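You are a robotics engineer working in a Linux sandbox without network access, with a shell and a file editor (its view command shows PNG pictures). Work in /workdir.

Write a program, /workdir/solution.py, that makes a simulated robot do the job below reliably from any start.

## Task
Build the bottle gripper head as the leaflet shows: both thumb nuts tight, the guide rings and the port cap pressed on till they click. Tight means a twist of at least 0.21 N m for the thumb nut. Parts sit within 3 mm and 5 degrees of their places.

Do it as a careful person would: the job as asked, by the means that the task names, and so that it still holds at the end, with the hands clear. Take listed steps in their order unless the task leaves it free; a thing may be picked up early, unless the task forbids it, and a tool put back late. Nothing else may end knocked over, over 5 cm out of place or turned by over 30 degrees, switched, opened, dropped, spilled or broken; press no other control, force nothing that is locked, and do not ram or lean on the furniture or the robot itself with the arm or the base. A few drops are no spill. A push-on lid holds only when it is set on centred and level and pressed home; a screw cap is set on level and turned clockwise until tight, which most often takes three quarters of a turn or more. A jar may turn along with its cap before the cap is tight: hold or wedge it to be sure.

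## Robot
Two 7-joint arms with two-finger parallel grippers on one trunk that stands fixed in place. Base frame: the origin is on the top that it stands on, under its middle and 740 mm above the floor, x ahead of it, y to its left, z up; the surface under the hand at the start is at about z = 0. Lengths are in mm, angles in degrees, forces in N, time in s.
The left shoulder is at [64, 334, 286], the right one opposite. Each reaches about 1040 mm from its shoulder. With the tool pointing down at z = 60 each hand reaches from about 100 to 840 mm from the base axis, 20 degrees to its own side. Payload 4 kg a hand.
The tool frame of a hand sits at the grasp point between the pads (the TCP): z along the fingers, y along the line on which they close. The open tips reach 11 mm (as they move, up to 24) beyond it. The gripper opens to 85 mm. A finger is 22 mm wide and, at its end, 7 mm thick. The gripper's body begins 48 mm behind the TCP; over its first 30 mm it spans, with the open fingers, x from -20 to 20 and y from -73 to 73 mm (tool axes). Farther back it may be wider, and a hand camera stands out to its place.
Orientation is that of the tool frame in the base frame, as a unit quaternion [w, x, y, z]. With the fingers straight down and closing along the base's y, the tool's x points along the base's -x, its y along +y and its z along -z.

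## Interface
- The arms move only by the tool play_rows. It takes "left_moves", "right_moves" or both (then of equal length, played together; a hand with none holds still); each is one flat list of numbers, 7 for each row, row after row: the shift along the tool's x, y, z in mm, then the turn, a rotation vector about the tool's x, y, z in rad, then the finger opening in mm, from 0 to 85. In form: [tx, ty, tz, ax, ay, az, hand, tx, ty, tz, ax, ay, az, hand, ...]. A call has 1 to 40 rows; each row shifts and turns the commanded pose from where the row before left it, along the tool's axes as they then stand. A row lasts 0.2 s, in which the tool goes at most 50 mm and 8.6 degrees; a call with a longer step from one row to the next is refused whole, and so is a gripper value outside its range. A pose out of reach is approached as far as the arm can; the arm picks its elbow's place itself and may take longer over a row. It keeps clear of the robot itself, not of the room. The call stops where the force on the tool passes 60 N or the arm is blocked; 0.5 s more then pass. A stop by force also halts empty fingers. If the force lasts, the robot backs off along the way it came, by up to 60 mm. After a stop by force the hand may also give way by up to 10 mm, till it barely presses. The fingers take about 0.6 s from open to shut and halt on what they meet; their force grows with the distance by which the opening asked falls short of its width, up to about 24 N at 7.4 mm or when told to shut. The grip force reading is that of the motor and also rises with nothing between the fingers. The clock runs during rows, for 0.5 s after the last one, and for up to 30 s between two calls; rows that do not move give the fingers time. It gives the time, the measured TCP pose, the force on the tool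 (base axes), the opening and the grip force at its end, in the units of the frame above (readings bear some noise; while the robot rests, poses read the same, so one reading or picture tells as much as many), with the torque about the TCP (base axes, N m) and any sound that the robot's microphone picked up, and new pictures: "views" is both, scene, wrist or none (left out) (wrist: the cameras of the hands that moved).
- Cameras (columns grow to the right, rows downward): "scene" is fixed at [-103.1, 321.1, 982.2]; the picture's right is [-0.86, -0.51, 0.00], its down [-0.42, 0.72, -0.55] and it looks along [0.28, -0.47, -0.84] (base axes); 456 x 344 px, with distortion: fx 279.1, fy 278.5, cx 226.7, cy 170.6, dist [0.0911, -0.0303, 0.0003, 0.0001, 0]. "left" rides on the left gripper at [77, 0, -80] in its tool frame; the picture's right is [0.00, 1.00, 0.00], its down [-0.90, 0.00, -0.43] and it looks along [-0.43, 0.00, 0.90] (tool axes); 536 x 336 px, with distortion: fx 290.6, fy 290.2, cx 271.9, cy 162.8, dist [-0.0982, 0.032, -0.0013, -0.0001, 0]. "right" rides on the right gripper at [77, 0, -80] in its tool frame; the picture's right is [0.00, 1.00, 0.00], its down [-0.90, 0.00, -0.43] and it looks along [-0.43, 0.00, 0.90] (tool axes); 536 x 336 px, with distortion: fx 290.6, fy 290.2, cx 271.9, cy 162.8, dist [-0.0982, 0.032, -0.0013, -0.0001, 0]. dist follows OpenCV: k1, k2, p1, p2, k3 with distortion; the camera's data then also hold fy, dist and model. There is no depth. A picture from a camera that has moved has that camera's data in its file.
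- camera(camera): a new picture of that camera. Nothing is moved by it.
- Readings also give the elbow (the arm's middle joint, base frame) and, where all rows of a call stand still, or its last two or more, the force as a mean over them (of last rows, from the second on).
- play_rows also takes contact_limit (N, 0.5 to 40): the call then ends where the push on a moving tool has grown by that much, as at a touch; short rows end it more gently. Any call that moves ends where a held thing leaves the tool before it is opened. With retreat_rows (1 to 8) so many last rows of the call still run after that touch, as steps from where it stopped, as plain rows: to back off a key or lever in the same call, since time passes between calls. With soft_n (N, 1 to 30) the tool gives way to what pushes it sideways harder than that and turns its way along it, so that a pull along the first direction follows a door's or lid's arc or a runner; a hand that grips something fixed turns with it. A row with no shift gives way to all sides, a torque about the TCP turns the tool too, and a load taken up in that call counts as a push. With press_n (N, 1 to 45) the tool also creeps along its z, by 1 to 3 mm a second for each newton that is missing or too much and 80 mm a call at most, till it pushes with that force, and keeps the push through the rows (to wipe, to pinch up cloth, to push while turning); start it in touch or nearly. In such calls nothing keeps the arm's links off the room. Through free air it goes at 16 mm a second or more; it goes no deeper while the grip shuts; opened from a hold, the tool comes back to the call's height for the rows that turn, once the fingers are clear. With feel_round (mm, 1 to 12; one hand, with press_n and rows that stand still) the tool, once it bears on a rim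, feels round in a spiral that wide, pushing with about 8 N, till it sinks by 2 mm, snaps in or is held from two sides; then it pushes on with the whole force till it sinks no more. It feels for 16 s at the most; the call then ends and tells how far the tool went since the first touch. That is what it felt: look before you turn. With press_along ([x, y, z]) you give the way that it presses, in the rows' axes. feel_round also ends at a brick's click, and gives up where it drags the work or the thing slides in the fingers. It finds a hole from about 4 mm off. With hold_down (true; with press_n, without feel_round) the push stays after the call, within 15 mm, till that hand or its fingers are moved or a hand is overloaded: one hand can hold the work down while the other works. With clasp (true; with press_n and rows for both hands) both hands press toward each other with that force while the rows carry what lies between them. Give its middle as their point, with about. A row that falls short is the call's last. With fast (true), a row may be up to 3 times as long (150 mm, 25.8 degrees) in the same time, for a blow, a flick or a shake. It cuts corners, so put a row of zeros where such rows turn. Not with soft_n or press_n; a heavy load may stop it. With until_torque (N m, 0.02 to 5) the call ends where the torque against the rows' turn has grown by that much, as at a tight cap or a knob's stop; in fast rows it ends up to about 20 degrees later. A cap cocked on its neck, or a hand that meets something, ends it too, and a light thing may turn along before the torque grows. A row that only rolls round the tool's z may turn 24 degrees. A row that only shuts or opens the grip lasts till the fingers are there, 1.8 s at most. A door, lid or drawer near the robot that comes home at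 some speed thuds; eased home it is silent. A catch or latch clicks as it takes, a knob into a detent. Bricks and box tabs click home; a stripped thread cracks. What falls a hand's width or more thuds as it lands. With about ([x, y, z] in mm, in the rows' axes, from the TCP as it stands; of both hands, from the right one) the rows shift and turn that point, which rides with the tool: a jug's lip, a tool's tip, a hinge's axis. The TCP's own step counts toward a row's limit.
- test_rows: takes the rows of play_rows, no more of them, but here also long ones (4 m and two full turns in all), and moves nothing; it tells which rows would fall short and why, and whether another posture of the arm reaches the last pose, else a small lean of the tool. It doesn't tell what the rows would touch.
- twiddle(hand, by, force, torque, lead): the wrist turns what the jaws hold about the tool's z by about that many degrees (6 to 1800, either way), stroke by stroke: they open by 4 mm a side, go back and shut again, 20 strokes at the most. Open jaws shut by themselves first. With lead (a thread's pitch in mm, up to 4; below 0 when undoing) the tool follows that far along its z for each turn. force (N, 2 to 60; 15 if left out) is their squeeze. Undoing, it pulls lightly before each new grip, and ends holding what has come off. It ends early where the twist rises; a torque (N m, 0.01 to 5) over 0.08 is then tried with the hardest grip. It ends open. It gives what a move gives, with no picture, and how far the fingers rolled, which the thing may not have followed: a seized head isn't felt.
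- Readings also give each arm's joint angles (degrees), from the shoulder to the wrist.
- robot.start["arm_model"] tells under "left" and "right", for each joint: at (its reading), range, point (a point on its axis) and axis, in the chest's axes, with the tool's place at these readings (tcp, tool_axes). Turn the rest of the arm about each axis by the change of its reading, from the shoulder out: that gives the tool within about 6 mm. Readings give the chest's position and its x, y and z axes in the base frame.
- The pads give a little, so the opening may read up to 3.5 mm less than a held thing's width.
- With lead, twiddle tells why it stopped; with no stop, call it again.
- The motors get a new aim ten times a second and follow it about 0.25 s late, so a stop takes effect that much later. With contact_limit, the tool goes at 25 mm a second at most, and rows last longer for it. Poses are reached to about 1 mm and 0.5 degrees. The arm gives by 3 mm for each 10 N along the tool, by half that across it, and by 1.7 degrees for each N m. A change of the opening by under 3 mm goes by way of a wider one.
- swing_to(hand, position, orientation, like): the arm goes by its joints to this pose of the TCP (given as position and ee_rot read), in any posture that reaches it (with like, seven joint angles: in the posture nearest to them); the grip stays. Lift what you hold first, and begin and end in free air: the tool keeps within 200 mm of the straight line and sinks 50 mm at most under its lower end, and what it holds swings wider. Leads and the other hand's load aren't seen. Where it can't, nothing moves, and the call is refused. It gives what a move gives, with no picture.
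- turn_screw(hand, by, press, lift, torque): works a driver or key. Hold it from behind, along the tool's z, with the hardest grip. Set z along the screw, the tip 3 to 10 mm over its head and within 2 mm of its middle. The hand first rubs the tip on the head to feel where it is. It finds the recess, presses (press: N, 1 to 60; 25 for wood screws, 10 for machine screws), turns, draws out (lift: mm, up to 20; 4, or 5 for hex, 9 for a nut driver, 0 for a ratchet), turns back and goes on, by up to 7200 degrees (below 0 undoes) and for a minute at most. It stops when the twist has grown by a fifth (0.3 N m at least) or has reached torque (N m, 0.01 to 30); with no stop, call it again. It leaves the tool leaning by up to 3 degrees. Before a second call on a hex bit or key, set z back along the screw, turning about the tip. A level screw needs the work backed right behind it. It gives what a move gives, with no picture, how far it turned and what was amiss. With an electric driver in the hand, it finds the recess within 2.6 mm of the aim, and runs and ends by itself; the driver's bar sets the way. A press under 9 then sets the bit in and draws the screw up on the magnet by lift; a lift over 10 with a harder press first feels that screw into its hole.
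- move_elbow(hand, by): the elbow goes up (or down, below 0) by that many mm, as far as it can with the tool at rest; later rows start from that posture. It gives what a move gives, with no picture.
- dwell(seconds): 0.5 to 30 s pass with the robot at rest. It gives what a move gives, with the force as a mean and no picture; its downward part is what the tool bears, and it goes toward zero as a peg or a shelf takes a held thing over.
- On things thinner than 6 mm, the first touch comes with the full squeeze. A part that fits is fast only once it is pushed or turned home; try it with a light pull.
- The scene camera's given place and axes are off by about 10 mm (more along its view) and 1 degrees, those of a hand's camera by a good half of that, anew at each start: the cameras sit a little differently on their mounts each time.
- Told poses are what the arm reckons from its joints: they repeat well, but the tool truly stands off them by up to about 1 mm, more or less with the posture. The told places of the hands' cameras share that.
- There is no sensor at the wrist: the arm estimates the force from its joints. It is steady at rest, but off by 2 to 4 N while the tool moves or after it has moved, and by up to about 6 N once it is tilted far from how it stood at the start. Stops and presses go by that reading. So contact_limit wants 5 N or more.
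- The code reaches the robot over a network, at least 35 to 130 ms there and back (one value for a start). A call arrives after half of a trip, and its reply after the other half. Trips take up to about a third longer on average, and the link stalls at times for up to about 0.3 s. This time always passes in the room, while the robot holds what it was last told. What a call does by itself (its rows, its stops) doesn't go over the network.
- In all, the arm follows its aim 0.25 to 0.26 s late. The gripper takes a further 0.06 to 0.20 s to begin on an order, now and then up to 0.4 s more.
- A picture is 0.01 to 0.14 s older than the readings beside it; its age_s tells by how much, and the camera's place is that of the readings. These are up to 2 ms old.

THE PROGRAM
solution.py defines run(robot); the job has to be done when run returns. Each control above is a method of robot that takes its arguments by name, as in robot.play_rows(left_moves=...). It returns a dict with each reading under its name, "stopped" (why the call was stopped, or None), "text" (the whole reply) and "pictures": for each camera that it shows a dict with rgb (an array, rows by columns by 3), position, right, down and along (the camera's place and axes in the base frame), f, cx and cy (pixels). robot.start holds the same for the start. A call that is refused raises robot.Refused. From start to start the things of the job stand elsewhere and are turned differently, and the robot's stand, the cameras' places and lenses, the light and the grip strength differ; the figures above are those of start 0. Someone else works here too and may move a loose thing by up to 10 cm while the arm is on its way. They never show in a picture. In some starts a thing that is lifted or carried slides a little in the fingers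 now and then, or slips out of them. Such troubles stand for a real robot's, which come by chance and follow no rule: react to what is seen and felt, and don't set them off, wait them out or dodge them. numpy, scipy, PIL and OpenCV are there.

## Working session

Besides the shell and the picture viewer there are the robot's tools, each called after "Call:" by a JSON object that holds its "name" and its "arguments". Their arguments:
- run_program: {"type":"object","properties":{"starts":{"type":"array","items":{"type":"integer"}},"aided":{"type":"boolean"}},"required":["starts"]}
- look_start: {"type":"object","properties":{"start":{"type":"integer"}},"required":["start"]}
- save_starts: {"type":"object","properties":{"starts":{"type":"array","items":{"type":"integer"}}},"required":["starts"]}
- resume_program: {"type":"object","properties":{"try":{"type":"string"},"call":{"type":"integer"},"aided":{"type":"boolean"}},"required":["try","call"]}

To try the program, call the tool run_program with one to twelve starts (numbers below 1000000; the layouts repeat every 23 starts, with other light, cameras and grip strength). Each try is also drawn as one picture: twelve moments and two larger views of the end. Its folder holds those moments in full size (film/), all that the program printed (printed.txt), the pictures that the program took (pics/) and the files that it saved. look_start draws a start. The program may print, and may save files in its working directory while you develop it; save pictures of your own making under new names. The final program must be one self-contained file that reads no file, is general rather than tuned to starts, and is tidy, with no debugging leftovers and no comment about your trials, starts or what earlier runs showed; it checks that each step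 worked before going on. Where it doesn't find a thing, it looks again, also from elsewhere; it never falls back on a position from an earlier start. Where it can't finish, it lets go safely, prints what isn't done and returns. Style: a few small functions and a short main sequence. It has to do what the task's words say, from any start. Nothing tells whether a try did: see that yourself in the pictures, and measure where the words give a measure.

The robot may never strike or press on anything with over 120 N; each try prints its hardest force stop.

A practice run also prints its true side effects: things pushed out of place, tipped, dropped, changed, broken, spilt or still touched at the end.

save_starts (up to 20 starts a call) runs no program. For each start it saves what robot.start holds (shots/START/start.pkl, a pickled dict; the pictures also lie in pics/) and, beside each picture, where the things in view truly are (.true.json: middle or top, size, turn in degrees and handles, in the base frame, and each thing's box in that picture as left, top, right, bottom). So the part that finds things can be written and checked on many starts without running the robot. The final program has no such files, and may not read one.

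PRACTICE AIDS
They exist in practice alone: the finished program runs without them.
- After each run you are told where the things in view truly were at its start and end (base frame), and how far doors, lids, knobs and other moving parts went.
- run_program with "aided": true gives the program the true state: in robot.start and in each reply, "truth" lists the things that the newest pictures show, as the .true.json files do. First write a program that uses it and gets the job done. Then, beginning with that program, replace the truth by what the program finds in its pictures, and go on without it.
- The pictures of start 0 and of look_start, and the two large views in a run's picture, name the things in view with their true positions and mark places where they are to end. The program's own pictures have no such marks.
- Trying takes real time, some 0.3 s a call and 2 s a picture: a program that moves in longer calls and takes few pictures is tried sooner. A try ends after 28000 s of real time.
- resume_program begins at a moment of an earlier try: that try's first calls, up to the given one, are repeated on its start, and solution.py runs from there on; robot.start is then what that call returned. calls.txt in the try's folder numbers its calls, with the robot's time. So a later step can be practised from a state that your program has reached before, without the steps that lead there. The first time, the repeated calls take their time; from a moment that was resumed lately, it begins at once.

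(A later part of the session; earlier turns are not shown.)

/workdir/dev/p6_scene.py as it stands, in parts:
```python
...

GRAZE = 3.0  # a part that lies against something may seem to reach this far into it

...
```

```bash
cd /workdir; cat dev/p7_job.py
```

```text
# ---------------------------------------------------------------- choosing grips

MARGIN, HOVER = 10.0, 70.0
BRUSH = 1.7  # the finger tips go this much lower for the thin plate, so that they brush the table
BRIDGE = 42.0  # the opening with a finger in each of two holes of the plate
THREAD_PITCH, THREAD_LENGTH = 1.25, 8.0
SLIDES = (0, 0), (50, 0), (-50, 0), (0, 22), (0, -22)
STEEP, ASLANT = (0, 7, -7, 14, -14, 22, -22), (33, -33, 45, -45)
PITCHES = {1: (STEEP, ASLANT), 0: (ASLANT, (70, -70)), -1: (ASLANT, (0,))}  # by way up: the plain ones, the others


def grips(part, plain):
    """Ways to hold a part, as (cost, the part in the tool frame). The plain ones are central. They lean little if
    the part is upright; if not, they hold it aslant, so that the hand can give it a quarter turn."""
    kind, way_up, found = part.kind, part.way_up(), []
    offsets = {PLATE: [(41, 0), (-41, 0)], GUIDE: [(7.5, 0), (-7.5, 0), (0, 19.2), (0, -19.2)]}.get(kind, [(7.5, 0), (-7.5, 0)])
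    upright = max(kind.grip, 1.2 - max(part.p[2] - kind.width / 2 * abs(part.R[2, 1]), 0))
    lowest = {1: upright, 0: max(kind.grip - 5, 2), -1: 2}[way_up]
    for pitch in PITCHES[way_up][0] + PITCHES[way_up][1] * (not plain):
        R, lean = facing(0, pitch).T, np.radians(pitch)
        for extra, (x, y) in enumerate([(np.clip(pitch / 2, -5, 5), 0)] + offsets * (way_up > 0 and not plain)):
            height = (2 if y else lowest) + 11 * abs(np.sin(lean))
            if kind is PLATE or height - x * np.tan(lean) < kind.height - (4 if way_up else 3):
                grip = kind.at(tip_reach(kind.width - 2 * abs(y)) * UP - R @ [x, y, height], R)
                cost = (pitch / (8 if kind is PLATE else 20)) ** 2 if way_up > 0 else 3 + abs(abs(pitch) - 45) / 10
                found.append((cost + min(extra, 1), grip.flipped() if way_up < 0 else grip))
    for pitch, x in itertools.product(STEEP[:5], (41.25, -41.25)) if kind is PLATE and not plain else ():
        R, height = facing(90, pitch).T, upright + 11 * abs(np.sin(np.radians(pitch)))
        found.append((8 + abs(pitch), kind.at(tip_reach(BRIDGE) * UP - R @ [x, 0, height], R)))
    return found


def grip_width(grip):
    """The opening of a grip: across the part or, off its middle, across its wall or from hole to hole."""
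    return BRIDGE if abs(grip.p[1]) > 30 else grip.kind.width - 2 * abs(grip.p[1])


def levelled(part):
    """The poses of a part that the fingers may follow, the best first. They take a leaning plate by its corners, so
    its poses are tipped back about its lower edge: a little or, where room is short, all the way."""
    if part.kind is not PLATE:
        return [part]
    roll = np.arcsin(part.R[2, 1])
    tips = sorted({np.clip(roll, -most, most) for most in np.radians([8, 13, 90])}, key=abs)
    return [part.at(part.p + (7 * abs(roll - tip) - 29 * abs(tip)) * UP, part.R @ turn('x', -np.degrees(tip))) for tip in tips]


def above(spot):
    """Where a part is brought before it is lowered onto a spot: the fingers may reach below the plate."""
    return spot.at(spot.p + 12 * UP * (spot.kind is PLATE), spot.R)


def posed(spots, way_up):
    """Upright spots, with the part turned this way up."""
    if way_up == 0:
        return [spot.kind.lying(spot.p, yaw) for i, spot in enumerate(spots) for yaw in 45 * i + np.arange(0, 360, 90)]
    return [spot if way_up > 0 else spot.flipped() for spot in spots]


def hand_poses(grip, goal, spins):
    """The tool poses that have a gripped part at `goal`, spun about its axis by each of `spins`."""
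    R = goal.R @ turn('z', spins) @ grip.R.T
    return goal.p - R @ grip.p, R


def best_way(scene, arm, p, R, rise, slides, *fingers, **things):
    """For each tool pose: the cost of getting between it and the open, and the sideways slide that this begins
    with. `slides` are the choices, along the tool's x and y."""
    slides = np.array([unit(R @ [x, y, 0] * [1, 1, 0]) * np.hypot(x, y) + 3 * UP * bool(x or y) for x, y in slides])
    home = (arm.shoulder - p) * [1, 1, 0]
    home *= np.maximum(1 - 330 / np.linalg.norm(home, axis=1, keepdims=True), 0)
    offsets = np.array([share * slides + UP for share in (0, 0.3)] + [slides + z * UP for z in (1, 12, 28, rise / 2, rise)]
                       + [slides + (rise + 100) * UP + share * home for share in (0.3, 0.6)])
    risks = scene.risk(arm, (p + offsets).reshape(-1, 3), np.tile(R, (offsets[..., 0, 0].size, 1, 1)), *fingers, **things)
    risks = risks.reshape(offsets.shape[:-1])
    costs = risks[:-2].mean(0) + np.minimum(risks[-2:].sum(0), 4) + 3 * (np.arange(len(slides)) > 0)[:, None]
    return costs.min(0), slides[costs.argmin(0), np.arange(len(p))]


# ---------------------------------------------------------------- the job

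SURVEY = [(-25, 400, 470, 180, -45), (-55, 400, 480, 180, -15), (-45, 420, 420, 255, 0), (-20, 380, 450, 180, -15),
          (-10, 400, 430, 95, 0), (25, 330, 480, 180, -20), (65, 380, 470, 180, -8), (100, 330, 450, 130, -5)]


class Job:
    """One arm works at a time; the other waits, turned outward."""

    def __init__(self, robot):
        self.arms, self.scene, self.views = [Arm(robot, 'left'), Arm(robot, 'right')], Scene(), []
        self.busy, self.whim, self.missing, self.hunches, self.blocked = self.arms[1], 0.0, None, [], []

    def survey(self):
        """Looks over the table with both hands, and again from other stances until the manifold shows."""
        for nudge in (0, 12, -12):
            stops = np.array(SURVEY) + [nudge, 0, 0, 0, 0]
            for arm in self.arms:
                arm.line(arm.hand.p + [-20, 0, max(370 - arm.hand.p[2], 0)])
            left, right = self.arms
            right.swing(right.mirrored(*stops[-1]))
            left.swing(left.mirrored(*stops[0]))
            self.scene, self.views = Scene(), []
            self.take_in(np.vstack([self.sweep(left, stops), self.sweep(right, stops[::-1])]))
            if self.scene.head:
                return
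        raise DeadEnd('the manifold was not found')

    def sweep(self, arm, stops):
        """Takes a picture at each stop and corrects the camera by them. Returns the details that they share."""
        for stop in stops:
            arm.follow([arm.mirrored(*stop)])
            self.views.append(arm.picture())
        return calibrate(self.views[-len(stops):])

    def take_in(self, details):
        scene = self.scene
        scene.fixed += filter(None, [find_leaflet(self.views, details)])
        views = [view.without(scene.fixed) for view in self.views]
        head, share = find_manifold(views)
        if share > 0.3:
            scene.head = head
            scene.note_plate(views)
            scene.uneven = scene.stock(PLATE)
            for view in views:
                scene.carve(view)
            scene.note(self.views, 8)

    def travel(self, arm, p, R, opening=None):
        """Takes an arm to a pose. Fingers that are to change their opening travel at the narrower one."""
        if self.busy is not arm:
            self.park()
            self.busy = arm
        if opening and opening < arm.opening:
            arm.set_fingers(opening)
        if arm.wound_up():
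            self.unwind(arm)
        if not arm.follow(self.scene.route(arm, p, R)):
            raise Trouble(f'the {arm.side} arm fell short of its way')
        if opening and opening > arm.opening:
            arm.set_fingers(opening)

    def unwind(self, arm):
        """Swings the joints back, in the open and with the upper arm upright, where that hardly moves the hand."""
        stance = arm.mirrored(30, 310, 420, 180, 0)
        arm.follow(self.scene.route(arm, *arm.pose(stance)))
        arm.call(arm.robot.move_elbow, hand=arm.side, by=200)
        arm.swing(stance)

    def park(self):
        self.travel(self.busy, *self.busy.pose(self.busy.mirrored(90, 360, 400, 180, 0)))

    def look(self, arm):
        self.views.append(arm.picture())
        self.scene.carve(self.views[-1])
        return self.views[-1]

    def look_at(self, spot):
        """Looks at a spot from a direction that is safe, clear, new and otherwise left to chance."""
        scene, R = self.scene, facing(*np.mgrid[0:360:20, -25:30:15].reshape(2, -1))
        sights = R @ [0.3, 0, -0.95] * np.linspace(30, 330, 16)[:, None, None] + spot
        hidden = np.min([thing.distance(sights) for thing in scene.fixed + scene.loose + [scene.head]], (0, 1)) < 5
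        stale = np.linalg.norm(sights[-1] - self.views[-1].eye, axis=1) < 130
        p = sights[-1] - R @ [77, 0, -80]
        costs = np.array([scene.risk(arm, p, R, 85) + (arm is not self.busy) for arm in self.arms])
        costs += 4 * hidden + 3 * stale + 2 * RANDOM.random(len(p))
        side, i = np.unravel_index(costs.argmin(), costs.shape)
        if np.isinf(costs.min()):
            raise Trouble('a spot cannot be looked at')
        self.travel(self.arms[side], p[i], R[i], 85)
        return self.look(self.arms[side])

    def search(self, kind, spots, looks=1):
        """Looks at one spot after another until there is one more part of this kind. Tells whether there is."""
        scene, known = self.scene, len(self.scene.stock(kind))
        for spot in spots:
            with contextlib.suppress(Trouble):
                views = [self.look_at(spot * [1, 1, 0]) for _ in range(looks)]
                scene.note(views, 4, kind, middle=spot[:2], half=(300, 300))
                if kind is PLATE:
                    scene.note_plate(views, (5, 25, 50))
            if len(scene.stock(kind)) > known:
                return True
        return False

    def find(self, kind):
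        """Searches for a part: where one went missing or half showed, under the plate, and all over the table."""
        scene = self.scene
        views = [view.without(scene.fixed + scene.loose + [scene.head]) for view in self.views[:2 * len(SURVEY)]]
        faint = [] if kind is PLATE else sorted(find_parts(views, kind, 8), key=lambda hit: -hit[1])
        hunches = self.hunches[:-3:-1] + [part for part, _ in faint if scene.clutter_at(part.p) > 0][:2]
        if self.search(kind, [part.p for part in hunches]):
            return
        for plate in scene.stock(PLATE) * (kind is RING):
            self.hunches.append(plate)
            self.move(*self.plan([plate], None, 0))
            if self.search(kind, plate.world([[0, 0, 0], [-120, 0, 0], [120, 0, 0]])):
                return
        spots = np.mgrid[-100:700:250, -750:751:250, 0:1].reshape(3, -1).T
        if not self.search(kind, 2 * sorted(spots, key=lambda spot: np.linalg.norm(spot - scene.head.p))):
            raise DeadEnd(f'no {kind.name} was found within reach')

    def best_pose(self, arm, grip, goal, rise, taken=None, sliding=False):
        """The safest way for an arm to put a gripped part at `goal`, or to take it (`taken`) from there. Returns the
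        cost, the tool's pose, and the slides on the way in and on the way out."""
        p, R = map(np.vstack, zip(*[hand_poses(grip, pose, grip.kind.spins) for pose in levelled(goal)]))
        slides, width = SLIDES if sliding else SLIDES[:1], grip_width(grip)
        cost, way_in = best_way(self.scene, arm, p, R, rise, slides[:3], width + MARGIN, without=taken)
        way_out = way_in
        if taken:
            leaving, way_out = best_way(self.scene, arm, p + 2 * UP, R, rise, slides, width, grip, without=taken)
            cost += leaving / 4
        cost += 3 * (np.arange(len(p)) // len(grip.kind.spins)) + angle_between(arm.hand.R, R) / 900
        cost += sum(8 * (np.linalg.norm(p - hand.p, axis=1) < 20) * (R[:, :, 1] @ hand.R[:, 1]) ** 16 for hand in self.blocked)
        cost += self.whim * RANDOM.random(len(p))
        i = cost.argmin()
        return cost[i], Thing(None, p[i], R[i]), way_in[i], way_out[i]

    def costs(self, choices, *goal):
        """For each arm and grip, the cost of its best pose."""
        return np.array([[cost / 2 + self.best_pose(arm, grip, *goal)[0] + 0.2 * (arm is not self.busy)
                          for cost, grip in choices] for arm in self.arms]) + self.whim * RANDOM.random(len(choices))

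    def free_spots(self, part, goal):
        """A few places on bare table, between a part and its goal, where the part has room."""
        scene, kind, chosen = self.scene, part.kind, []
        spots = [kind.at([x, y, 0], turn('z', yaw)) for x in range(160, 561, 40)
                 for y in range(-400, 401, 40) for yaw in ((0, 45, 90, 135) if kind is PLATE else (0,))]
        skins = np.array([spot.world(kind.skin) for spot in spots])
        things = [(thing, 0) for thing in scene.fixed + scene.loose + [scene.head]] + [(thing, 35) for thing in scene.uneven]
        room = np.min([thing.distance(skins + z * UP) - margin for thing, margin in things for z in (0, 25)], (0, 2))
        bare = np.all([scene.clutter_at(skins + shift).max(1) == 0 for shift in [0, *circle(15, 0, 4)]], 0)
        ranks = [np.linalg.norm(spot.p - (part.p + goal.p) / 2) - 6 * min(gap, 50) for spot, gap in zip(spots, room)]
        for i in np.argsort(ranks):
            if bare[i] and room[i] > 12 and all(np.linalg.norm(spots[i].p - other.p) > 110 for other in chosen):
                chosen.append(spots[i])
        return chosen[:5]

    def relays(self, part, goal, rise):
        """Spots on the table where a part is upright, nearer to upright or at least has room, each with the cost of
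        going on from there."""
        places, again = self.free_spots(part, goal or part), grips(part.kind.at([0, 0, 0]), False)
        onward = self.costs(again, goal, rise) if goal else 0
        for way_up in range(part.way_up(), min(part.way_up() + 2, 2)):
            for spot in posed(places, way_up):
                taking = self.costs(again if way_up > 0 else grips(spot, True), spot, HOVER, part)
                yield spot, 2 + np.min(taking + (onward if way_up > 0 else 20 - 20 * way_up))

    def options(self, part, goal, rise, plain, relay):
        """Moves for one part, as (cost, part, arm, grip, spot)."""
        choices, ways = grips(part, plain), []
        taking = self.costs(choices, part, HOVER, part, not plain)
        possible = np.isfinite(taking).any(0)
        choices, taking = list(itertools.compress(choices, possible)), taking[:, possible]
        if choices and relay:
            ways = [(taking + self.costs(choices, above(spot), HOVER, part) + onward, spot)
                    for spot, onward in self.relays(part, goal, rise)]
        elif choices and goal and part.R[2, 2] > np.cos(np.radians(6)):
            ways = [(taking + self.costs(choices, goal, rise), None)]
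        for costs, spot in ways:
            arm, choice = np.unravel_index(costs.argmin(), costs.shape)
            yield costs.min(), part, self.arms[arm], choices[choice][1], spot

    def plan(self, parts, goal, rise):
        """The next move toward having one of these parts at `goal`: (part, arm, grip, spot). With a spot, the part
        is to be set down there: for another grip, or because it is in the way. Without a goal, it is only moved aside."""
        best = (np.inf,)
        for plain, relay, good_enough in ((True, False, 3 - 2 * self.whim), (False, False, 5), (False, True, np.inf)):
            options = [option for part in parts for option in self.options(part, goal, rise, plain, relay)]
            best = min([best, *options], key=lambda option: option[0])
            if best[0] < good_enough:
                return best[1:]
        in_the_way = [other for other in self.scene.loose
                      if goal and other not in parts and other.distance(np.array([part.middle() for part in parts])).min() < 60]
        if in_the_way:
            return self.plan(in_the_way, None, 0)
        raise Trouble(f'a {parts[0].kind.name} cannot be gripped where it is', parts[0])

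    def confirm(self, arm, part):
        """Looks at a part from close by and returns it as it is seen there."""
        scene, kind, view = self.scene, part.kind, self.look(arm)
        scene.forget(part)
        scene.note([view], 3, None if part.way_up() > 0 else kind, middle=part.p[:2], half=(150, 150))
        if any(abs(other.way_up()) != abs(part.way_up()) for other in scene.alike(part)):
            raise Trouble(f'a {kind.name} is not the way up that it seemed')
        scene.forget(part)
        if kind is PLATE:
            seen, share = best_fit([fit_plate(part, [view], [1.5, 1.5, doubt, 2 * doubt, doubt / 2, 0.5]) for doubt in (0.5, 2)])
        else:
            seen, share = fit_round(part, [view], 1.5)
            share = max(share, likeness(seen, view) + 0.2)
        if share < 0.42:
            raise Trouble(f'a {kind.name} is no longer where it was seen', part)
        scene.loose.append(seen)
        return seen

    def pick(self, part, arm, grip):
        kind, width = part.kind, grip_width(grip)
        _, hand, way_in, way_out = self.best_pose(arm, grip, part, HOVER, part, True)
        self.travel(arm, hand.p + way_in + HOVER * UP, hand.R, width + MARGIN)
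        seen = self.confirm(arm, part)
        hand = hand.within(part).out_of(seen)
        if np.isinf(self.scene.risk(arm, hand.p[None] + UP, hand.R[None], width + MARGIN, without=seen)):
            raise Trouble(f'there is no room to grip a {kind.name}')
        self.scene.loose.remove(seen)
        limit = 8 + 4 * min(self.whim, 2)
        arm.line(hand.p + (way_in if way_in.any() else HOVER / 2 * UP), hand.R, contact_limit=limit + 2)
        if arm.line(hand.p - BRUSH * (kind is PLATE) * UP, hand.R, contact_limit=limit) < 2.5:
            arm.set_fingers(width - 12)
        else:
            self.blocked.append(hand)
        if abs(arm.width - width) < 3:
            arm.held = seen.within(arm.hand)
            arm.held.p[1] = grip.p[1]
        else:
            arm.set_fingers(width + MARGIN)
        slide = way_out if arm.held else way_in
        if slide.any():
            arm.line(hand.p + slide, hand.R, contact_limit=15)
        arm.line(hand.p + slide + HOVER * UP, hand.R, step=25)
        if not arm.held:
            raise Trouble(f'the fingers did not get a {kind.name}', seen)

    def check_grip(self, arm, view):
        """Measures how the held part sits, in case it has slid."""
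        part = arm.held.out_of(arm.hand)
        seen, share = fit(part, [view], [2, 2, 2, 2, 2, 0.5 * (part.kind is PLATE)])
        if share > 0.5 and np.abs(seen.world(part.kind.skin) - part.world(part.kind.skin)).max() > 3:
            arm.held = seen.within(arm.hand)

    def set_down(self, arm, spots):
        """Sets the held part down on the safest of these spots."""
        level = Thing(None, UP, facing(0))
        grip = arm.held if grip_width(arm.held) == BRIDGE else levelled(arm.held.out_of(level))[-1].within(level)
        ways = [(*self.best_pose(arm, grip, above(spot), HOVER, spot)[:2], spot) for spot in spots]
        cost, hand, spot = min(ways, key=lambda way: way[0], default=(np.inf, None, None))
        if np.isinf(cost):
            raise Trouble(f'there is no room to set a {grip.kind.name} down')
        self.travel(arm, hand.p + HOVER * UP, hand.R)
        arm.line(hand.p + 8 * UP, hand.R, contact_limit=10)
        arm.line(hand.p + spot.p - above(spot).p - UP, hand.R, step=4, contact_limit=6)
        if arm.hand.p[2] > hand.p[2] + 7 + 4 * self.whim:
            arm.line(hand.p + HOVER * UP, hand.R, step=25)
            self.scene.uneven.append(spot)
            raise Trouble(f'something is in the way of setting a {grip.kind.name} down')
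        self.let_go(arm)
        self.scene.loose.append(spot)

    def empty_hand(self):
        arm = self.busy
        if arm.held:
            part = arm.held.out_of(arm.hand)
            self.set_down(arm, posed(self.free_spots(part, part), -arm.held.way_up()))

    def let_go(self, arm):
        arm.set_fingers(arm.width + MARGIN)
        arm.line(arm.hand.p + HOVER * UP, step=25)

    def seat(self, kind, seat):
        return kind.at(self.scene.head.world(seat + kind.short * UP), self.scene.head.R)

    def measure_head(self, view):
        head, share = fit(self.scene.head, [view], [1, 1, 0, 0, 0, 0.2])
        if share > 0.3:
            self.scene.head = head

    def insert(self, arm, seat):
        kind = arm.held.kind
        gap = kind.entry - seat[2] - kind.short
        cost, hand, *_ = self.best_pose(arm, arm.held, self.seat(kind, seat), gap + 55)
        p, R = hand.p, hand.R
        if not np.isfinite(cost):
            raise Trouble(f'a {kind.name} cannot be fitted as it is held')
        looks = p + (gap + 55) * UP + np.outer([90, -90, 0] if kind is PLATE else [0], R[:, 1])
        risks = self.scene.risk(arm, looks, np.array([R] * len(looks)), arm.width, arm.held)
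        self.travel(arm, looks[np.argmin(risks + 5 * (np.arange(len(looks)) == 2))], R)
        view = arm.picture()
        self.check_grip(arm, view)
        self.measure_head(view.without([arm.held.out_of(arm.hand)]))
        places, axes = hand_poses(arm.held, self.seat(kind, seat), np.arange(0, 360, 180 if kind is PLATE else 1))
        p, R = (poses[angle_between(R, axes).argmin()] for poses in (places, axes))
        for height in (30, 4, 4):
            arm.line(p + (gap + height) * UP, R)
        down, home, arm.clicked = (-UP @ R).tolist(), p[2] + np.clip(gap / 2, 2.5, 4), False
        arm.line(p - 12 * UP, R, step=4, contact_limit=8)
        if arm.hand.p[2] > home and not arm.clicked:
            arm.play(rest=3, press_n=10, press_along=down, feel_round=3)
            arm.line(arm.hand.p - (arm.hand.p[2] - p[2] + 12) * UP, step=4, contact_limit=8)
        if kind.clicks and not arm.clicked:
            arm.play(rest=8, press_n=25, press_along=down)
        if not (arm.clicked if kind.clicks else arm.hand.p[2] <= home):
            arm.line(p + (gap + 55) * UP, R, step=20)
            if kind.clicks and any(lost.kind is kind for lost in self.hunches):
                arm.held = arm.held.flipped()  # it may have landed upside down, which looks much the same
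            raise Trouble(f'a {kind.name} did not go on')
        self.let_go(arm)

    def shows(self, kind, seat):
        """Whether a part shows over its seat, from where the hand is or else from other sides."""
        head = self.scene.head
        for side in range(3):
            view = self.look_at(head.world(seat + kind.height * UP)) if side else self.look(self.busy)
            if presence(view, head, kind, seat) > 0.8:
                return True
        return False

    def rub_down(self, kind, top):
        """Feels with the finger tips for a point on a part's top, and rubs the part down if it is high there. Returns
        how much too high it is then."""
        opening, rise = 16 if kind is PLATE else kind.width - 18, kind.entry + kind.height + 25 - top[2]
        heading, pitch = np.mgrid[0:360:10, -21:22:7].reshape(2, -1)
        R = facing(heading, pitch)
        p = top - tip_reach(opening) * R[:, :, 2] + np.outer(11 * np.abs(np.sin(np.radians(pitch))), UP)
        costs = np.array([best_way(self.scene, arm, p, R, rise, SLIDES[:1], opening)[0] + (arm is not self.busy)
                          + angle_between(arm.hand.R, R) / 900 for arm in self.arms]) + (pitch / 10) ** 2
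        if np.isinf(costs.min()):
            raise Trouble(f'there is no room to press a {kind.name} down')
        side, i = np.unravel_index(costs.argmin(), costs.shape)
        arm, p, R = self.arms[side], p[i], R[i]
        self.travel(arm, p + rise * UP, R, opening)
        arm.line(p - 8 * UP, R, step=4, contact_limit=6)
        if arm.hand.p[2] - p[2] > 3 or kind.clicks and arm.hand.p[2] - p[2] > -3:
            beats = np.linspace(0, 2 * np.pi, 40)
            wiggle = (0 if kind.clicks else 2.5) * np.c_[np.sin(4 * beats), np.sin(5 * beats), 0 * beats]
            arm.play(arm.hand.p + wiggle, [R] * 40, press_n=25 if kind.clicks else 8, press_along=(-UP @ R).tolist())
        high = arm.hand.p[2] - p[2]
        arm.line(p + rise * UP, R, step=25)
        return high

    def press_home(self, kind, seat):
        """Whether a part is felt at its seat; the plate is felt at both ends."""
        tops = self.scene.head.world([seat + [x, y, kind.height] for x, y in (STUDS if kind is PLATE else [(0, 0)])])
        highs = [self.rub_down(kind, top) for top in tops]
        if max(highs) > 3:
            raise Trouble(f'a {kind.name} sits too high')
        return min(highs) > -3

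    def strokes(self, nut):
        """The arm and the tool poses for the longest safe stroke about a nut's axis."""
        spins, options = np.arange(0, -570, -8), []
        for arm, (cost, grip) in itertools.product(self.arms, grips(nut, True)):
            p, R = hand_poses(grip, nut, spins)
            risks = np.max([self.scene.risk(arm, p + z * UP, R, NUT.width + 12) for z in (1, HOVER)], 0)
            options += [(risks[i:i + rows].max() / 2 + cost + 50 / rows + 0.2 * (arm is not self.busy), arm, grip, spins[i:i + rows])
                        for rows in (26, 18, 12, 7) for i in range(45)]
        cost, *stroke = min(options, key=lambda option: option[0])
        if not np.isfinite(cost):
            raise Trouble('there is no room to turn a thumb nut')
        return stroke

    def tighten(self, seat):
        """Screws a nut down in strokes with the hardest grip. It is tight when it holds so hard that its corners force
        the turning jaws apart, which takes about 0.3 N m."""
        nut = self.seat(NUT, seat)
        arm, grip, spins = self.strokes(nut)
        p, R = hand_poses(grip, nut, spins)
        self.travel(arm, p[0] + HOVER * UP, R[0], NUT.width + 12)
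        p, R = hand_poses(grip, fit_round(nut, [arm.picture()], 1)[0], spins)
        holds, travel = 0, THREAD_PITCH * (spins[0] - spins) / 360
        for sunk in np.arange(0, 2 * THREAD_LENGTH, travel[-1]):
            places, widths = p - np.minimum(sunk + travel, THREAD_LENGTH)[:, None] * UP, []
            if arm.line(places[0], R[0], contact_limit=8) > 3:
                break
            arm.set_fingers(0)
            stops = range(len(R) - 4 * (sunk + travel[-1] > THREAD_LENGTH - 0.5), len(R) + 1)
            for first, last in zip([1, *stops], stops):
                arm.play(places[first:last], R[first:last], start=(places[first - 1], R[first - 1]))
                widths.append(arm.width)
            holds = holds + 1 if np.max(widths - np.minimum.accumulate(widths)) > 0.35 else 0
            arm.set_fingers(NUT.width + 12)
            if holds == 2:
                break
            arm.play(places[::-1], R[::-1], rest=1)
        arm.line(arm.hand.p + HOVER * UP, step=25)
        if holds < 2:
            raise Trouble('a thumb nut does not get tight')

    def move(self, part, arm, grip, spot):
        self.pick(part, arm, grip)
        if spot:
            self.set_down(arm, [spot])

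    def fetch(self, kind, seat):
        """Takes a part in hand as its seat needs it, by way of the table if the grip has to be changed."""
        if self.missing:
            lost, self.missing = self.missing, None
            self.hunches.append(lost)
            self.search(lost.kind, 2 * [lost.p], looks=2)
        for _ in range(6):
            if not self.scene.stock(kind):
                self.find(kind)
            self.move(*self.plan(self.scene.stock(kind), self.seat(kind, seat), kind.entry - seat[2] - kind.short + 55))
            if self.busy.held:
                return
        raise Trouble(f'no grip on a {kind.name} suits its place')

    def put_on(self, kind, seat):
        """Puts a part on the manifold and checks it there. After a mishap it may be there already."""
        self.empty_hand()
        if self.whim and self.shows(kind, seat) and self.press_home(kind, seat):
            self.missing = None
            return
        self.fetch(kind, seat)
        self.insert(self.busy, seat)
        if not (self.press_home if kind is PLATE else self.shows)(kind, seat):
            raise Trouble(f'a {kind.name} is not where it was put', self.seat(kind, seat))

    def persist(self, attempts, step, *arguments):
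        """Tries a step until it works, with choices that are more and more left to chance."""
        for attempt in range(attempts):
            self.whim = 0.5 * attempt
            try:
                return step(*arguments)
            except Trouble as trouble:
                print(f'Trouble: {trouble}.')
                self.missing = trouble.lost or self.missing
        raise DeadEnd('the step was tried in vain')

    def mount(self, kind, seat):
        self.persist(10, self.put_on, kind, seat)
        if kind is NUT:
            self.persist(3, self.tighten, seat)
            seat = seat - THREAD_LENGTH * UP
        self.scene.head.shape = self.scene.head.shape.plus(kind.shape, seat)

    def lower(self):
        """Lets go of a part for which no spot was found, on whatever is under it."""
        arm = self.busy
        if arm.held:
            arm.line(arm.hand.p * [1, 1, 0], contact_limit=6)
            self.let_go(arm)

    def finish(self):
        """Lets go of what is still held and takes the hand out of the way."""
        for step in (self.empty_hand, self.lower, self.park) if self.scene.head else ():
            with contextlib.suppress(Trouble):
                step()


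def run(robot):
    job = Job(robot)
    steps = [(kind, seat) for kind in (RING, BELL, PLATE, NUT, LINER, GUIDE, CAP) for seat in kind.seats]
    try:
        job.survey()
        while steps:
            job.mount(*steps[0])
            del steps[0]
    except (Trouble, DeadEnd) as trouble:
        print(f'Stopped: {trouble}. Not done:', ', '.join(kind.name for kind, _ in steps))
    job.finish()
```

```bash
cd /workdir; cat /tmp/t18.py; cat dev/ed.py; sed -i 's/^GRAZE = 3.0 /GRAZE = 5.0 /' dev/p6_scene.py; grep -n GRAZE dev/p*.py; time python3 /tmp/t18.py "038_start98:41:PLATE"
```

```text
import warnings; warnings.filterwarnings('ignore')
A=__import__('sys').argv[1:]; del __import__('sys').argv[1:]
exec(open('dev/dry.py').read())
for a in A:
    r,n,kind=a.split(':'); kind=globals()[kind]
    job,v=job_at(r,int(n)); sc=job.scene; out=[]
    print([(t.middle().round(),hpr(t.R).round()) for t in sc.stock(kind)])
    t=time.time(); print(a,dry(job,kind,kind.seats[-1],out),out,'%.0fs'%(time.time()-t))
def sub(f,a,b):
    f='/workdir/dev/'+f if '/' not in f else f
    s=open(f).read(); assert s.count(a)==1,(f,s.count(a),a); open(f,'w').write(s.replace(a,b))
def between(f,a,b,new):
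    f='/workdir/dev/'+f if '/' not in f else f
    s=open(f).read(); i=s.index(a); j=s.index(b,i+1) if b else len(s); open(f,'w').write(s[:i]+new+s[j:])
dev/p6_scene.py:5:GRAZE = 5.0  # a part that lies against something may seem to reach this far into it
dev/p6_scene.py:60:        spheres = np.vstack([hand, np.insert(load.world(load.kind.skin), 3, -GRAZE, 1)]) if load else hand
[(array([ 457., -222.,    4.]), array([89., -0.,  0.]))]
038_start98:41:PLATE cla:lx(2,0) roll 0 tips 3.9:l(0,1) roll 0 tips 1.2 [] 7s
real	0m7.455s
user	0m7.542s
sys	0m0.080s
```

```bash
cd /workdir; cat dev/p2_vision.py dev/p3_find.py dev/p4_detect.py; cat dev/z_debug.py
```

```text
# ---------------------------------------------------------------- seeing

COLOURS = {  # on logarithms of red/green, blue/green and green, each relative to the table
    'red': lambda r, b, g: (r > 0.45) & (b > -0.3),
    'green': lambda r, b, g: (r < -0.3) & (b < 0.05) & (g > -1.2),
    'blue': lambda r, b, g: (r < -0.15) & (b > 0.33) & (g > -1.4),
    'amber': lambda r, b, g: (r > 0) & (b < -0.42),
    'white': lambda r, b, g: (np.abs(r + 0.06) < 0.13) & (b < 0.25) & (g + 3 * b > 0.3) & (g > -0.2),
    'black': lambda r, b, g: (g - 3 * np.clip(b, 0, 0.12) < -0.85) & (r < 0.3) & (np.abs(b) < 0.35) | (g + r < -1.4),
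    'table': lambda r, b, g: (np.abs(r) < 0.07) & (np.abs(b + 0.03) < 0.085) & (g > -0.9),
}


class Camera:
    """What is learnt about one hand camera: its mount's error and the table's colour in it."""

    def __init__(self):
        self.shift, self.twist, self.tint = np.zeros(3), np.eye(3), np.full(3, 150.0)


class View:
    """One picture of a hand camera, with the hand's pose and opening."""

    def __init__(self, picture, camera, hand, width):
        self.camera, self.rgb, self.hand, self.width = camera, picture['rgb'], hand, width
        self.smooth = cv2.GaussianBlur(self.rgb.astype(np.float32), (0, 0), 0.7)
        self.K = np.array([[picture['f'], 0, picture['cx']], [0, picture['fy'], picture['cy']], [0, 0, 1]])
        self.dist = np.array(picture['dist'], float)
        axes = np.array([picture['right'], picture['down'], picture['along']]).T
        self.told = np.array(picture['position'], float), Rotation.from_matrix(axes).as_matrix()
        self.masks = {}

    @property
    def eye(self):
        return self.told[0] + self.told[1] @ self.camera.shift

    @property
    def axes(self):
        return self.told[1] @ self.camera.twist

    def project(self, points):
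        q = (points - self.eye) @ self.axes
        x, y = (np.clip(q[..., i] / np.maximum(q[..., 2], 1e-3), -1.5, 1.5) for i in (0, 1))
        k1, k2, p1, p2, _ = self.dist
        r = x * x + y * y
        gain = 1 + k1 * r + k2 * r * r
        bent = np.stack([x * gain + 2 * p1 * x * y + p2 * (r + 2 * x * x),
                         y * gain + 2 * p2 * x * y + p1 * (r + 2 * y * y)], -1)
        return bent * self.K.diagonal()[:2] + self.K[:2, 2]

    def rays(self, pixels):
        flat = cv2.undistortPoints(np.array(pixels, float).reshape(-1, 1, 2), self.K, self.dist)[:, 0]
        return unit(np.c_[flat, np.ones(len(flat))] @ self.axes.T)

    def silhouette(self, hulls):
        """The pixels that these convex sets of points cover."""
        covered = np.zeros(self.rgb.shape[:2], np.uint8)
        for hull in hulls:
            ahead = hull[(hull - self.eye) @ self.axes[:, 2] > 1]
            if len(ahead) > 2:
                cv2.fillConvexPoly(covered, cv2.convexHull(np.round(self.project(ahead)).astype(np.int32)), 1)
        return covered

    def without(self, things):
        """This view, blind where these things show."""
        view, covered = copy.copy(self), self.silhouette([hull for thing in things for hull in thing.hulls()])
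        view.masks = {'open': self.mask('open') & (grown(covered, 2) == 0)}
        return view

    def mask(self, name):
        """The pixels of a colour, or ('open') those that the fingers and the border leave free."""
        if name not in self.masks and name == 'open':
            covered = self.silhouette([self.hand.world(hull) for hull in finger_hulls(self.width)])
            self.masks[name] = np.pad(grown(covered, 1)[3:-3, 3:-3] == 0, 3)
        elif name not in self.masks:
            r, g, b = np.log(self.smooth / self.camera.tint + 0.05).transpose(2, 0, 1)
            self.masks[name] = COLOURS[name](r - g, b - g, g) & self.mask('open')
        return self.masks[name]

    def read(self, name, points):
        """A mask's values where these points show."""
        mask, pixels = self.mask(name), self.project(points)
        u, v = (np.clip(pixels[..., i] + 0.5, 0, mask.shape[1 - i] - 1).astype(int) for i in (0, 1))
        return mask[v, u]


def grown(mask, pixels):
    return cv2.dilate(mask, np.ones((2 * pixels + 1, 2 * pixels + 1)))


def tip_reach(width):
    """How far the finger tips stand beyond the TCP at this opening."""
    return np.sqrt(57.15 ** 2 - (37.6 - (85 - width) / 2) ** 2) - 32.04


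def finger_hulls(width):
    """Corner points (tool frame) of the convex pieces of the fingers that the hand's camera sees."""
    h, t = width / 2, tip_reach(width)
    pieces = [(11, [(h, t), (h + 7, t), (h + 14, t - 6), (h + 14, t - 38), (h, t - 38)]),
              (19, [(h + 2, t - 36), (h + 17, t - 34), (h + 35, t - 46), (h + 35, t - 60), (h - 6, t - 60)])]
    return [np.array([(x, side * y, z) for x in (-half, half) for y, z in outline])
            for half, outline in pieces for side in (-1, 1)]


def edge_strips(thing, view, reach, masked):
    """Across each visible edge point: the edge contrast every half pixel, and its motion per twist."""
    points, along = thing.shape.edges(thing.local(view.eye))
    points, along = thing.world(points), along @ thing.R.T
    keep = (points[:, 2] > 0.05) & (view.read('open', points) | (not masked))
    points, along, pixels = points[keep], along[keep], view.project(points[keep])
    if len(points) < 4:
        return np.zeros((0, 4 * reach + 1)), np.zeros((0, 6))
    across = unit(view.project(points + 0.1 * along) - pixels)[:, ::-1] * [1, -1]
    slope = np.stack([np.sum((view.project(points + 0.1 * e) - pixels) * across, 1) / 0.1 for e in np.eye(3)], 1)
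    grid = (pixels[:, None] + across[:, None] * np.arange(-reach - 0.5, reach + 0.6, 0.5)[:, None]).astype(np.float32)
    strip = cv2.remap(view.smooth, grid[..., 0], grid[..., 1], cv2.INTER_CUBIC, borderMode=cv2.BORDER_REPLICATE)
    contrast = np.linalg.norm(strip[:, 2:] - strip[:, :-2], axis=2) / np.sqrt(strip.mean((1, 2))[:, None] + 10)
    return contrast, np.c_[slope, np.radians(np.cross(points - thing.p, slope))]


def fit(thing, views, spread, masked=True):
    """Fits a thing's edges to the pictures. `spread` is the doubt in its three shifts (mm) and three turns
    (degrees), in its own axes. Returns the fitted thing and the share of its edges that were found."""
    spread, total, share = np.array(spread, float), np.zeros(6), 0.0
    for search, window in ((1, 1.5), (0.4, 1.5), (0, 1.5), (0, 1.0), (0, 0.8)):
        reach = 16 if search else 4
        contrast, motion = map(np.vstack, zip(*[edge_strips(thing, view, reach, masked) for view in views]))
        if len(contrast) < 8:
            return thing, 0.0
        motion = motion @ np.kron(np.eye(2), thing.R) * spread
        left, mid, right = contrast[:, :-2], contrast[:, 1:-1], contrast[:, 2:]
        peaks = np.where((mid >= left) & (mid > right), np.clip((mid - 0.35) / 1.2, 0, 1), 0)
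        offsets = np.arange(-reach + 0.5, reach, 0.5)
        step = np.zeros(6)
        if search:
            tries = np.vstack([step, search * RANDOM.uniform(-1.5, 1.5, (80 * np.count_nonzero(spread) ** 2, 6))])
            wide = cv2.GaussianBlur(cv2.dilate(peaks, np.ones((1, 3))), (9, 1), 1 + search)
            index = np.clip(2 * (tries @ motion.T + reach) - 0.5, 0, len(offsets) - 1).astype(int)
            step = tries[wide[np.arange(len(wide)), index].sum(1).argmax()]
        best = (peaks * np.exp(-0.5 * ((offsets - (motion @ step)[:, None]) / window) ** 2)).argmax(1)
        a, b, c, strength = (m[np.arange(len(best)), best] for m in (left, mid, right, peaks))
        found = offsets[best] + 0.25 * (a - c) / np.minimum(a - 2 * b + c, -1e-6) * (strength > 0)
        for _ in range(5):
            weight = strength / (1 + ((found - motion @ step) / (0.5 * window)) ** 2) ** 2
            step = np.linalg.solve(motion.T * weight @ motion + np.eye(6), motion.T * weight @ found - total)
        total += step
        share = np.mean(np.minimum(2 * strength, 1) * (np.abs(found - motion @ step) < 0.9))
        step *= spread
        thing = thing.at(thing.world(step[:3]), thing.R @ Rotation.from_rotvec(step[3:], degrees=True).as_matrix())
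    return thing, share


def match_features(views):
    """Pairs of views with the pixels that show the same details."""
    sift, pairs = cv2.SIFT_create(contrastThreshold=0.008, enable_precise_upscale=True), []
    found = [sift.detectAndCompute(cv2.cvtColor(v.rgb, cv2.COLOR_RGB2GRAY), v.mask('open').astype(np.uint8))
             for v in views]
    for i, j in itertools.combinations(range(len(views)), 2):
        if min(len(found[i][0]), len(found[j][0])) > 5:
            good = [a for a, b in cv2.BFMatcher().knnMatch(found[i][1], found[j][1], 2) if a.distance < 0.75 * b.distance]
            if len(good) > 4:
                pairs.append((views[i], views[j], [found[i][0][m.queryIdx].pt for m in good],
                              [found[j][0][m.trainIdx].pt for m in good]))
    return pairs


def triangulate(pairs):
    """Where the matched rays meet, and by how many pixels they miss each other."""
    points, misses = [np.zeros((0, 3))], [np.zeros(0)]
    for one, two, pixels_one, pixels_two in pairs:
        a, b, base = one.rays(pixels_one), two.rays(pixels_two), two.eye - one.eye
        na, nb, normal = np.cross(b, base), np.cross(a, base), np.cross(a, b)
        misses.append(one.K[0, 0] * np.sum(a * na, 1) / np.sqrt(np.sum(na ** 2 + nb ** 2, 1)))
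        points.append(one.eye - a * (np.sum(na * normal, 1) / (np.sum(normal ** 2, 1) + 1e-9))[:, None])
    return np.vstack(points), np.concatenate(misses)


def calibrate(views):
    """Corrects a camera's mount: its place from the finger pads, its turn from the details that views share."""
    camera, mean = views[0].camera, copy.copy(views[0])
    mean.smooth = np.mean([view.smooth for view in views], 0)
    h, t = mean.width / 2, tip_reach(mean.width)
    lines = np.array([[(x, h + y, t - 36), (x, h + y, t - 7)] for x, y in ((11, 6.55), (11, 1.43), (-11, 0.05))]
                     + 3 * [[(x, h + 1.5, t - z), (x, h + 6, t - z)] for x, z in ((11, 37.45), (9.6, 1.65))])
    pads = Thing(Shape(lines=np.vstack([lines, lines * [1, -1, 1]])), mean.hand.p, mean.hand.R)
    pivot, pairs = (pads.world([5, 0, -10]) - mean.told[0]) @ mean.told[1], match_features(views)

    def misses(degrees):
        seen = camera.twist.T @ (pivot - camera.shift)
        camera.twist = Rotation.from_rotvec(degrees, degrees=True).as_matrix()
        camera.shift = pivot - camera.twist @ seen
        return np.r_[triangulate(pairs)[1], 0.3 * degrees]

    degrees, around = np.zeros(3), np.mgrid[-21:22:7, -14:15:7, -32:33:8].reshape(3, -1).T
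    lengthwise = np.arange(-24, 25, 2)[:, None] * UP
    for starts, scale in ((around, 3), (lengthwise, 1), (lengthwise[10:15], 0.5)):
        fits = [fit(pads.at(pads.world(start), pads.R), [mean], [3, 3, 1, 0, 0, 0], False) for start in starts]
        camera.shift = camera.shift - (max(fits, key=lambda f: f[1])[0].p - pads.p) @ mean.told[1]
        degrees = least_squares(misses, degrees, loss='arctan', f_scale=2 * scale).x
        misses(degrees)
    ground = np.mgrid[100:450:10, -350:350:10, 0:1].reshape(3, -1).T
    colours = []
    for view in views:
        u, v = view.project(ground[view.read('open', ground)]).astype(int).T
        colours.append(view.smooth[v, u])
        view.masks = {}
    camera.tint = np.median(np.vstack(colours), 0)
    points, off = triangulate(pairs)
    return points[np.abs(off) < 1]


# ---------------------------------------------------------------- finding things

CELL = 4.0


def footprints(views, colour, heights, grid):
    """For each ground cell: the share of the views that show this colour at all these heights above it."""
    points = grid + np.multiply.outer(heights, UP)[:, None, None]
    seen = sum(view.read('open', points).all(0) for view in views)
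    hits = sum(view.read(colour, points).all(0) for view in views)
    return (hits / (seen + 0.3)).astype(np.float32)


def propose(views, pattern, yaws, count, middle=(400, 0), half=(620, 920)):
    """The best places for a pattern of (colour, heights, points, weights), as (position, rotation)."""
    x, y = (np.arange(m - h, m + h, CELL) for m, h in zip(middle, half))
    grid = np.stack(np.meshgrid(x, y, [0.0], indexing='ij'), -1)[:, :, 0]
    layers = [(footprints(views, colour, heights, grid), points, weights) for colour, heights, points, weights in pattern]
    scores = np.zeros((len(yaws), len(x), len(y)), np.float32)
    for score, yaw in zip(scores, yaws):
        for layer, points, weights in layers:
            cells = np.round(np.array(points)[:, :2] @ turn('z', yaw)[:2, :2].T / CELL).astype(int)
            kernel = np.zeros(2 * np.abs(cells).max(0) + 1, np.float32)
            np.add.at(kernel, tuple((cells + np.abs(cells).max(0)).T), weights)
            score += cv2.filter2D(layer, -1, kernel, borderType=cv2.BORDER_CONSTANT)
    best = scores.max(0)
    peaks = np.argwhere((best >= grown(best, 4)) & (best > 0.12))
    peaks = sorted(map(tuple, peaks), key=lambda cell: -best[cell])[:count]
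    return [(grid[i, j], turn('z', yaws[scores[:, i, j].argmax()])) for i, j in peaks]


def best_fit(fits):
    return max(fits, key=lambda result: result[1], default=(None, 0.0))


def find_manifold(views):
    feet = [(x + dx, y) for x in (-125, 125) for dx in (-8, 8) for y in (-48, -40, 40, 48)]
    pattern = [('amber', [50, 62], NIPPLES, 0.25), ('amber', [42], [PORT], 0.25),
               ('blue', [4], feet, 0.04), ('blue', [45], [(x, 0) for x in range(-160, 161, 20)], -0.06)]
    return best_fit([fit(Thing(MANIFOLD, p, R @ turn('z', half_turn)), views, [3, 3, 0, 0, 0, 1.5])
                     for p, R in propose(views, pattern, np.arange(0, 360, 3), 4) for half_turn in (0, 180)])


def find_plate(views, z):
    solid = [(x, y) for x in (-160, -130, -115, -50, -33, 33, 50, 115, 130, 160) for y in (-20, 0, 20)]
    empty = NIPPLES + [(-178, 0), (178, 0)] + [(x, y) for x in (-125, -41, 41, 125) for y in (-42, 42)]
    pattern = [('blue', [z + 3], solid + empty, [1 / len(solid)] * len(solid) + [-0.6 / len(empty)] * len(empty))]
    rough = [fit(PLATE.at(p + z * UP, R @ turn('x', roll)), views, [3, 3, 3, 4, 2, 1.5])[0]
             for p, R in propose(views, pattern, np.arange(0, 180, 3), 2) for roll in (-15, 0, 15)]
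    return best_fit([fit_plate(plate, views, [1.5, 1.5, 1.5, 3, 1, 0.5]) for plate in rough])


def fit_plate(plate, views, spread):
    """Fits the plate; where a corner comes out near the table, it lies on it."""
    plate, share = fit(plate, views, spread)
    lowest = plate.hulls()[0][:, 2].min()
    return plate.at(plate.p - lowest * (lowest < 5) * UP, plate.R), share


def fit_round(part, views, shift):
    """Fits a round part that stands or lies on something level."""
    return fit(part, views, [shift, shift, 0, 0, 0, 0] if part.way_up() else [0, shift, shift, 2.5 * shift, 0, 0])


def likeness(part, view):
    """How well a view shows a round part: by its colour, within and around, and by its edges. Below zero if the
    view shows the table there."""
    if not view.read('open', part.middle()):
        return 0.0
    hulls = part.hulls()
    covered = lit = view.silhouette(hulls)
    if part.kind is GUIDE:  # it is white only where it faces up
        corners = np.vstack(hulls)
        lit = view.silhouette([corners[corners[:, 2] > 0.7 * corners[:, 2].max()]])
    inside = (grown(1 - lit, 1) == 0) & view.mask('open')
    band = (grown(covered, 5) > grown(covered, 1)) & view.mask('open')
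    if inside.sum() < 20 or not band.any():
        return 0.0
    colour, table = view.mask(part.kind.colour), view.mask('table')
    if (table & ~colour)[inside].mean() > 0.8:
        return -0.5
    fill = min(colour[inside].mean() / 0.65, 1) - 0.7 * colour[band].mean() - max(0.3 - table[band].mean(), 0)
    return fill * fit_round(part, [view], 1)[1] if fill > 0.3 else 0.0


def find_parts(views, kind, count, fallen=False, **region):
    """Round parts of a kind that stand upright on the table, or else have fallen over, as (part, likeness)."""
    r, heights = kind.width / 2, np.array([0.9 if kind is GUIDE else 0.25, 0.9]) * kind.height
    radii, found = (0.7 * r, 0.85 * r, r + 7), []
    if fallen:
        core = min(r, kind.height / 2)
        heights, radii = [(1.5 if kind is GUIDE else 1) * r], (0.5 * core, 0.9 * core, np.hypot(r, kind.height / 2) + 4)
    points = np.vstack([circle(radius, heights[-1]) for radius in radii])
    pattern = [(kind.colour, heights, points, np.repeat([1, 1, -1.8], 24) / 48)]
    for p, _ in propose(views, pattern, [0], count, **region):
        showing = [view for view in views if view.read(kind.colour, p + points[:48]).mean() > 0.3]
        guesses = [kind.at(p)]
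        if fallen:
            guesses = [kind.lying(p + shift * kind.height * turn('z', yaw)[:, 0], yaw) for yaw in range(0, 360, 24)
                       for shift in (-0.3, 0, 0.3)] + [kind.at(p).flipped()] * (kind is NUT)
        for guess in guesses if showing else ():
            part, _ = fit_round(guess, showing, max(kind.radius / 3, 4))
            marks = np.sort([0] + [likeness(part, view) for view in views])
            found.append((part, marks[-1] + 0.3 * marks[-2] + marks[marks < 0].sum()))
    return found


def presence(view, head, kind, seat):
    """How well a view shows a part over its seat, at any height: the sum of the shares of its edges and of its colour."""
    marks, tilt = [0.0], 2 * (kind is PLATE)
    for z in np.arange(seat[2], kind.entry + 1, 12):
        at = np.array([*seat[:2], z])
        part, share = fit(Thing(kind.shape.amid(head.shape, at), head.world(at), head.R), [view], [0.7, 0.7, 4, 2 * tilt, tilt, 0])
        free = part.shape.visible(kind.top, part.local(view.eye)) & view.read('open', part.world(kind.top))
        if free.mean() > 0.4:
            marks.append(share + view.read(kind.colour, part.world(kind.top[free])).mean())
    return max(marks)


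def find_leaflet(views, points):
    """The leaflet's stand, from points on its printed face, which leans back by 30 degrees."""
    points = points[(points[:, 2] > 25) & (points[:, 2] < 275) & (np.hypot(*points[:, :2].T) < 1000)]
    most, face = 12, None
    for R in turn('z', np.arange(360)) if len(points) > most else ():
        along, back, z = (points @ R).T
        back = back - z * np.tan(np.radians(30))
        near = np.abs(back - back[:, None]) < 6
        on = near[near.sum(1).argmax()]
        if on.sum() > most:
            most, face = on.sum(), Thing(LEAFLET_FACE, R @ [np.median(along[on]), np.median(back[on]), 0], R)
    if face is None:
        return None
    face, _ = best_fit([fit(face.at(face.world([x, 0, 0]), face.R), views, [6, 3, 0, 0, 0, 1.5])
                        for x in range(-160, 161, 16)])
    return Thing(LEAFLET, face.p, face.R)


# ================= DEV ONLY
import pickle, time, traceback, warnings
warnings.filterwarnings('ignore')
np.set_printoptions(precision=1, suppress=True, linewidth=220)
_LOG = open('log.txt', 'w'); _S = dict(t=0, n=0, pic=0, truth=None, job=None, tag='')
def _log(*a):
    print('%6.1f' % _S['t'], *a, file=_LOG, flush=True)
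def _hpr(R):
    h, p, r = Rotation.from_matrix(R * [-1, 1, -1]).as_euler('ZYX', degrees=True); return np.array([h, -p, r])
def _show(x):
    if isinstance(x, Thing): return f'<{x.kind.name if x.kind else "thing"} {x.p} {Rotation.from_matrix(x.R).as_euler("ZYX", degrees=True)}>'
    if isinstance(x, Kind): return x.name
    if isinstance(x, Arm): return x.side
    if isinstance(x, View): return 'view'
    if isinstance(x, (tuple, list)): return '(' + ', '.join(map(_show, x[:8])) + ')'
    if isinstance(x, np.ndarray) and x.shape == (3, 3) and abs(x).max() < 1.01: return 'hpr' + str(_hpr(x))
    if isinstance(x, np.ndarray) and x.size > 9: return 'arr'
    if isinstance(x, float): return '%.2f' % x
    return str(x)
class _Spy:
    def __init__(s, robot): s._r = robot; s.start = robot.start; s.Refused = robot.Refused
    def __getattr__(s, name):
        def call(**kw):
            try: d = getattr(s._r, name)(**kw)
            except Exception as e: _log('REFUSED', name, repr(e)[:300]); raise
            _S['n'] += 1; _S['t'] = d.get('t', _S['t']); _S['truth'] = d.get('truth') or _S['truth']; _S['last'] = d
            if name == 'camera': return d
            side = kw.get('hand') or ('left' if 'left_moves' in kw else 'right')
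            w, x, y, z = d[side + '_ee_rot']; rows = kw.get(side + '_moves', [])
            extra = [l for l in d['text'].split('\n') if l.strip() and not l.startswith(('left_', 'right_', 'chest', 't:')) and 'joints allow' not in l and 'changed by as much' not in l]
            _log('   #%d' % _S['n'], side[0], name[:5], len(rows) // 7, {k: v for k, v in kw.items() if np.isscalar(v) and k != 'hand'} or '', np.array(d[side + '_position']),
                 _hpr(Rotation.from_quat([x, y, z, w]).as_matrix()), 'w', d[side + '_grip_width'], 'F', np.array(d[side + '_ft_force']), 'Tz', d[side + '_ft_torque'][2],
                 'j %.0f %.0f %.0f' % tuple(d[side + '_joint angles'][:3]), 'f%.0f' % d[side + '_finger_force'], 'STOP' if d['stopped'] else '', ' | '.join(extra)[:330])
            return d
        return call
def _trace(cls, name):
    f = getattr(cls, name)
    def g(self, *a, **k):
        if name in ('mount', 'pick', 'insert', 'tighten', 'set_down', 'survey', 'search', 'find', 'shows', 'rub_down', 'unwind'): _log(name.upper(), _show(a)); _S['tag'] = name
        c = time.process_time()
        try: r = f(self, *a, **k)
        except (Trouble, DeadEnd) as e: _log('TROUBLE in', name, e); raise
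        if name in ('plan', 'search', 'shows', 'rub_down'): _log('  ', name, '->', _show(r), 'cpu %.1f' % (time.process_time() - c))
        return r
    setattr(cls, name, g)
for _n in ('mount', 'pick', 'insert', 'tighten', 'set_down', 'survey', 'plan', 'confirm', 'find', 'search', 'shows', 'rub_down', 'unwind'):
    if hasattr(Job, _n): _trace(Job, _n)
_trace(Scene, 'route')
_fit = fit
def fit(thing, views, spread, masked=True):
    r = _fit(thing, views, spread, masked)
    import sys
    who = sys._getframe(1).f_code.co_name
    if who in ('fit_round', 'fit_plate'): who = sys._getframe(2).f_code.co_name
    if who not in ('<listcomp>', 'likeness', 'find_parts', 'calibrate', 'find_manifold', 'find_plate', 'find_leaflet', 'presence'):
        _log('   fit in', who, _show(thing), 'moved', thing.local(r[0].p), Rotation.from_matrix(thing.R.T @ r[0].R).as_rotvec(degrees=True), 'share %.2f' % r[1])
    return r
_presence = presence
def presence(*a):
    r = _presence(*a); _log('   presence %.2f' % r); return r
_picture = Arm.picture
def _pic(self):
    v = _picture(self); d = _S['last']; c = self.camera; _S['pic'] += 1; sc = _S['job'].scene
    name = 'v%03d' % _S['pic']; _log('   picture', name, '#%d' % _S['n'], _S['tag'])
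    pic = dict(d['pictures'][self.side]); pic['rgb'] = cv2.imencode('.png', pic['rgb'])[1]
    pickle.dump(dict(pic=pic, p=self.hand.p, R=self.hand.R, width=self.width, side=self.side, truth=d.get('truth'), cam=(c.shift, c.twist, c.tint), tag=_S['tag'],
                     held=self.held and (self.held.kind.name, self.held.p, self.held.R), head=sc.head and (sc.head.p, sc.head.R, sc.head.shape.lathes, sc.head.shape.boxes),
                     loose=[(t.kind.name, t.p, t.R) for t in sc.loose], fixed=[(t.p, t.R) for t in sc.fixed[1:]]), open(name + '.pkl', 'wb'))
    return v
Arm.picture = _pic
_init = Job.__init__
def _new(self, robot): _init(self, robot); _S['job'] = self
Job.__init__ = _new
_run = run
def run(robot):
    t0 = time.time()
    try: _run(_Spy(robot))
    except Exception: _log(traceback.format_exc()); print(traceback.format_exc()[-600:])
    print('sim %.0f s, real %.0f s, cpu %.0f s, calls %d' % (_S['t'], time.time() - t0, time.process_time(), _S['n']))
```

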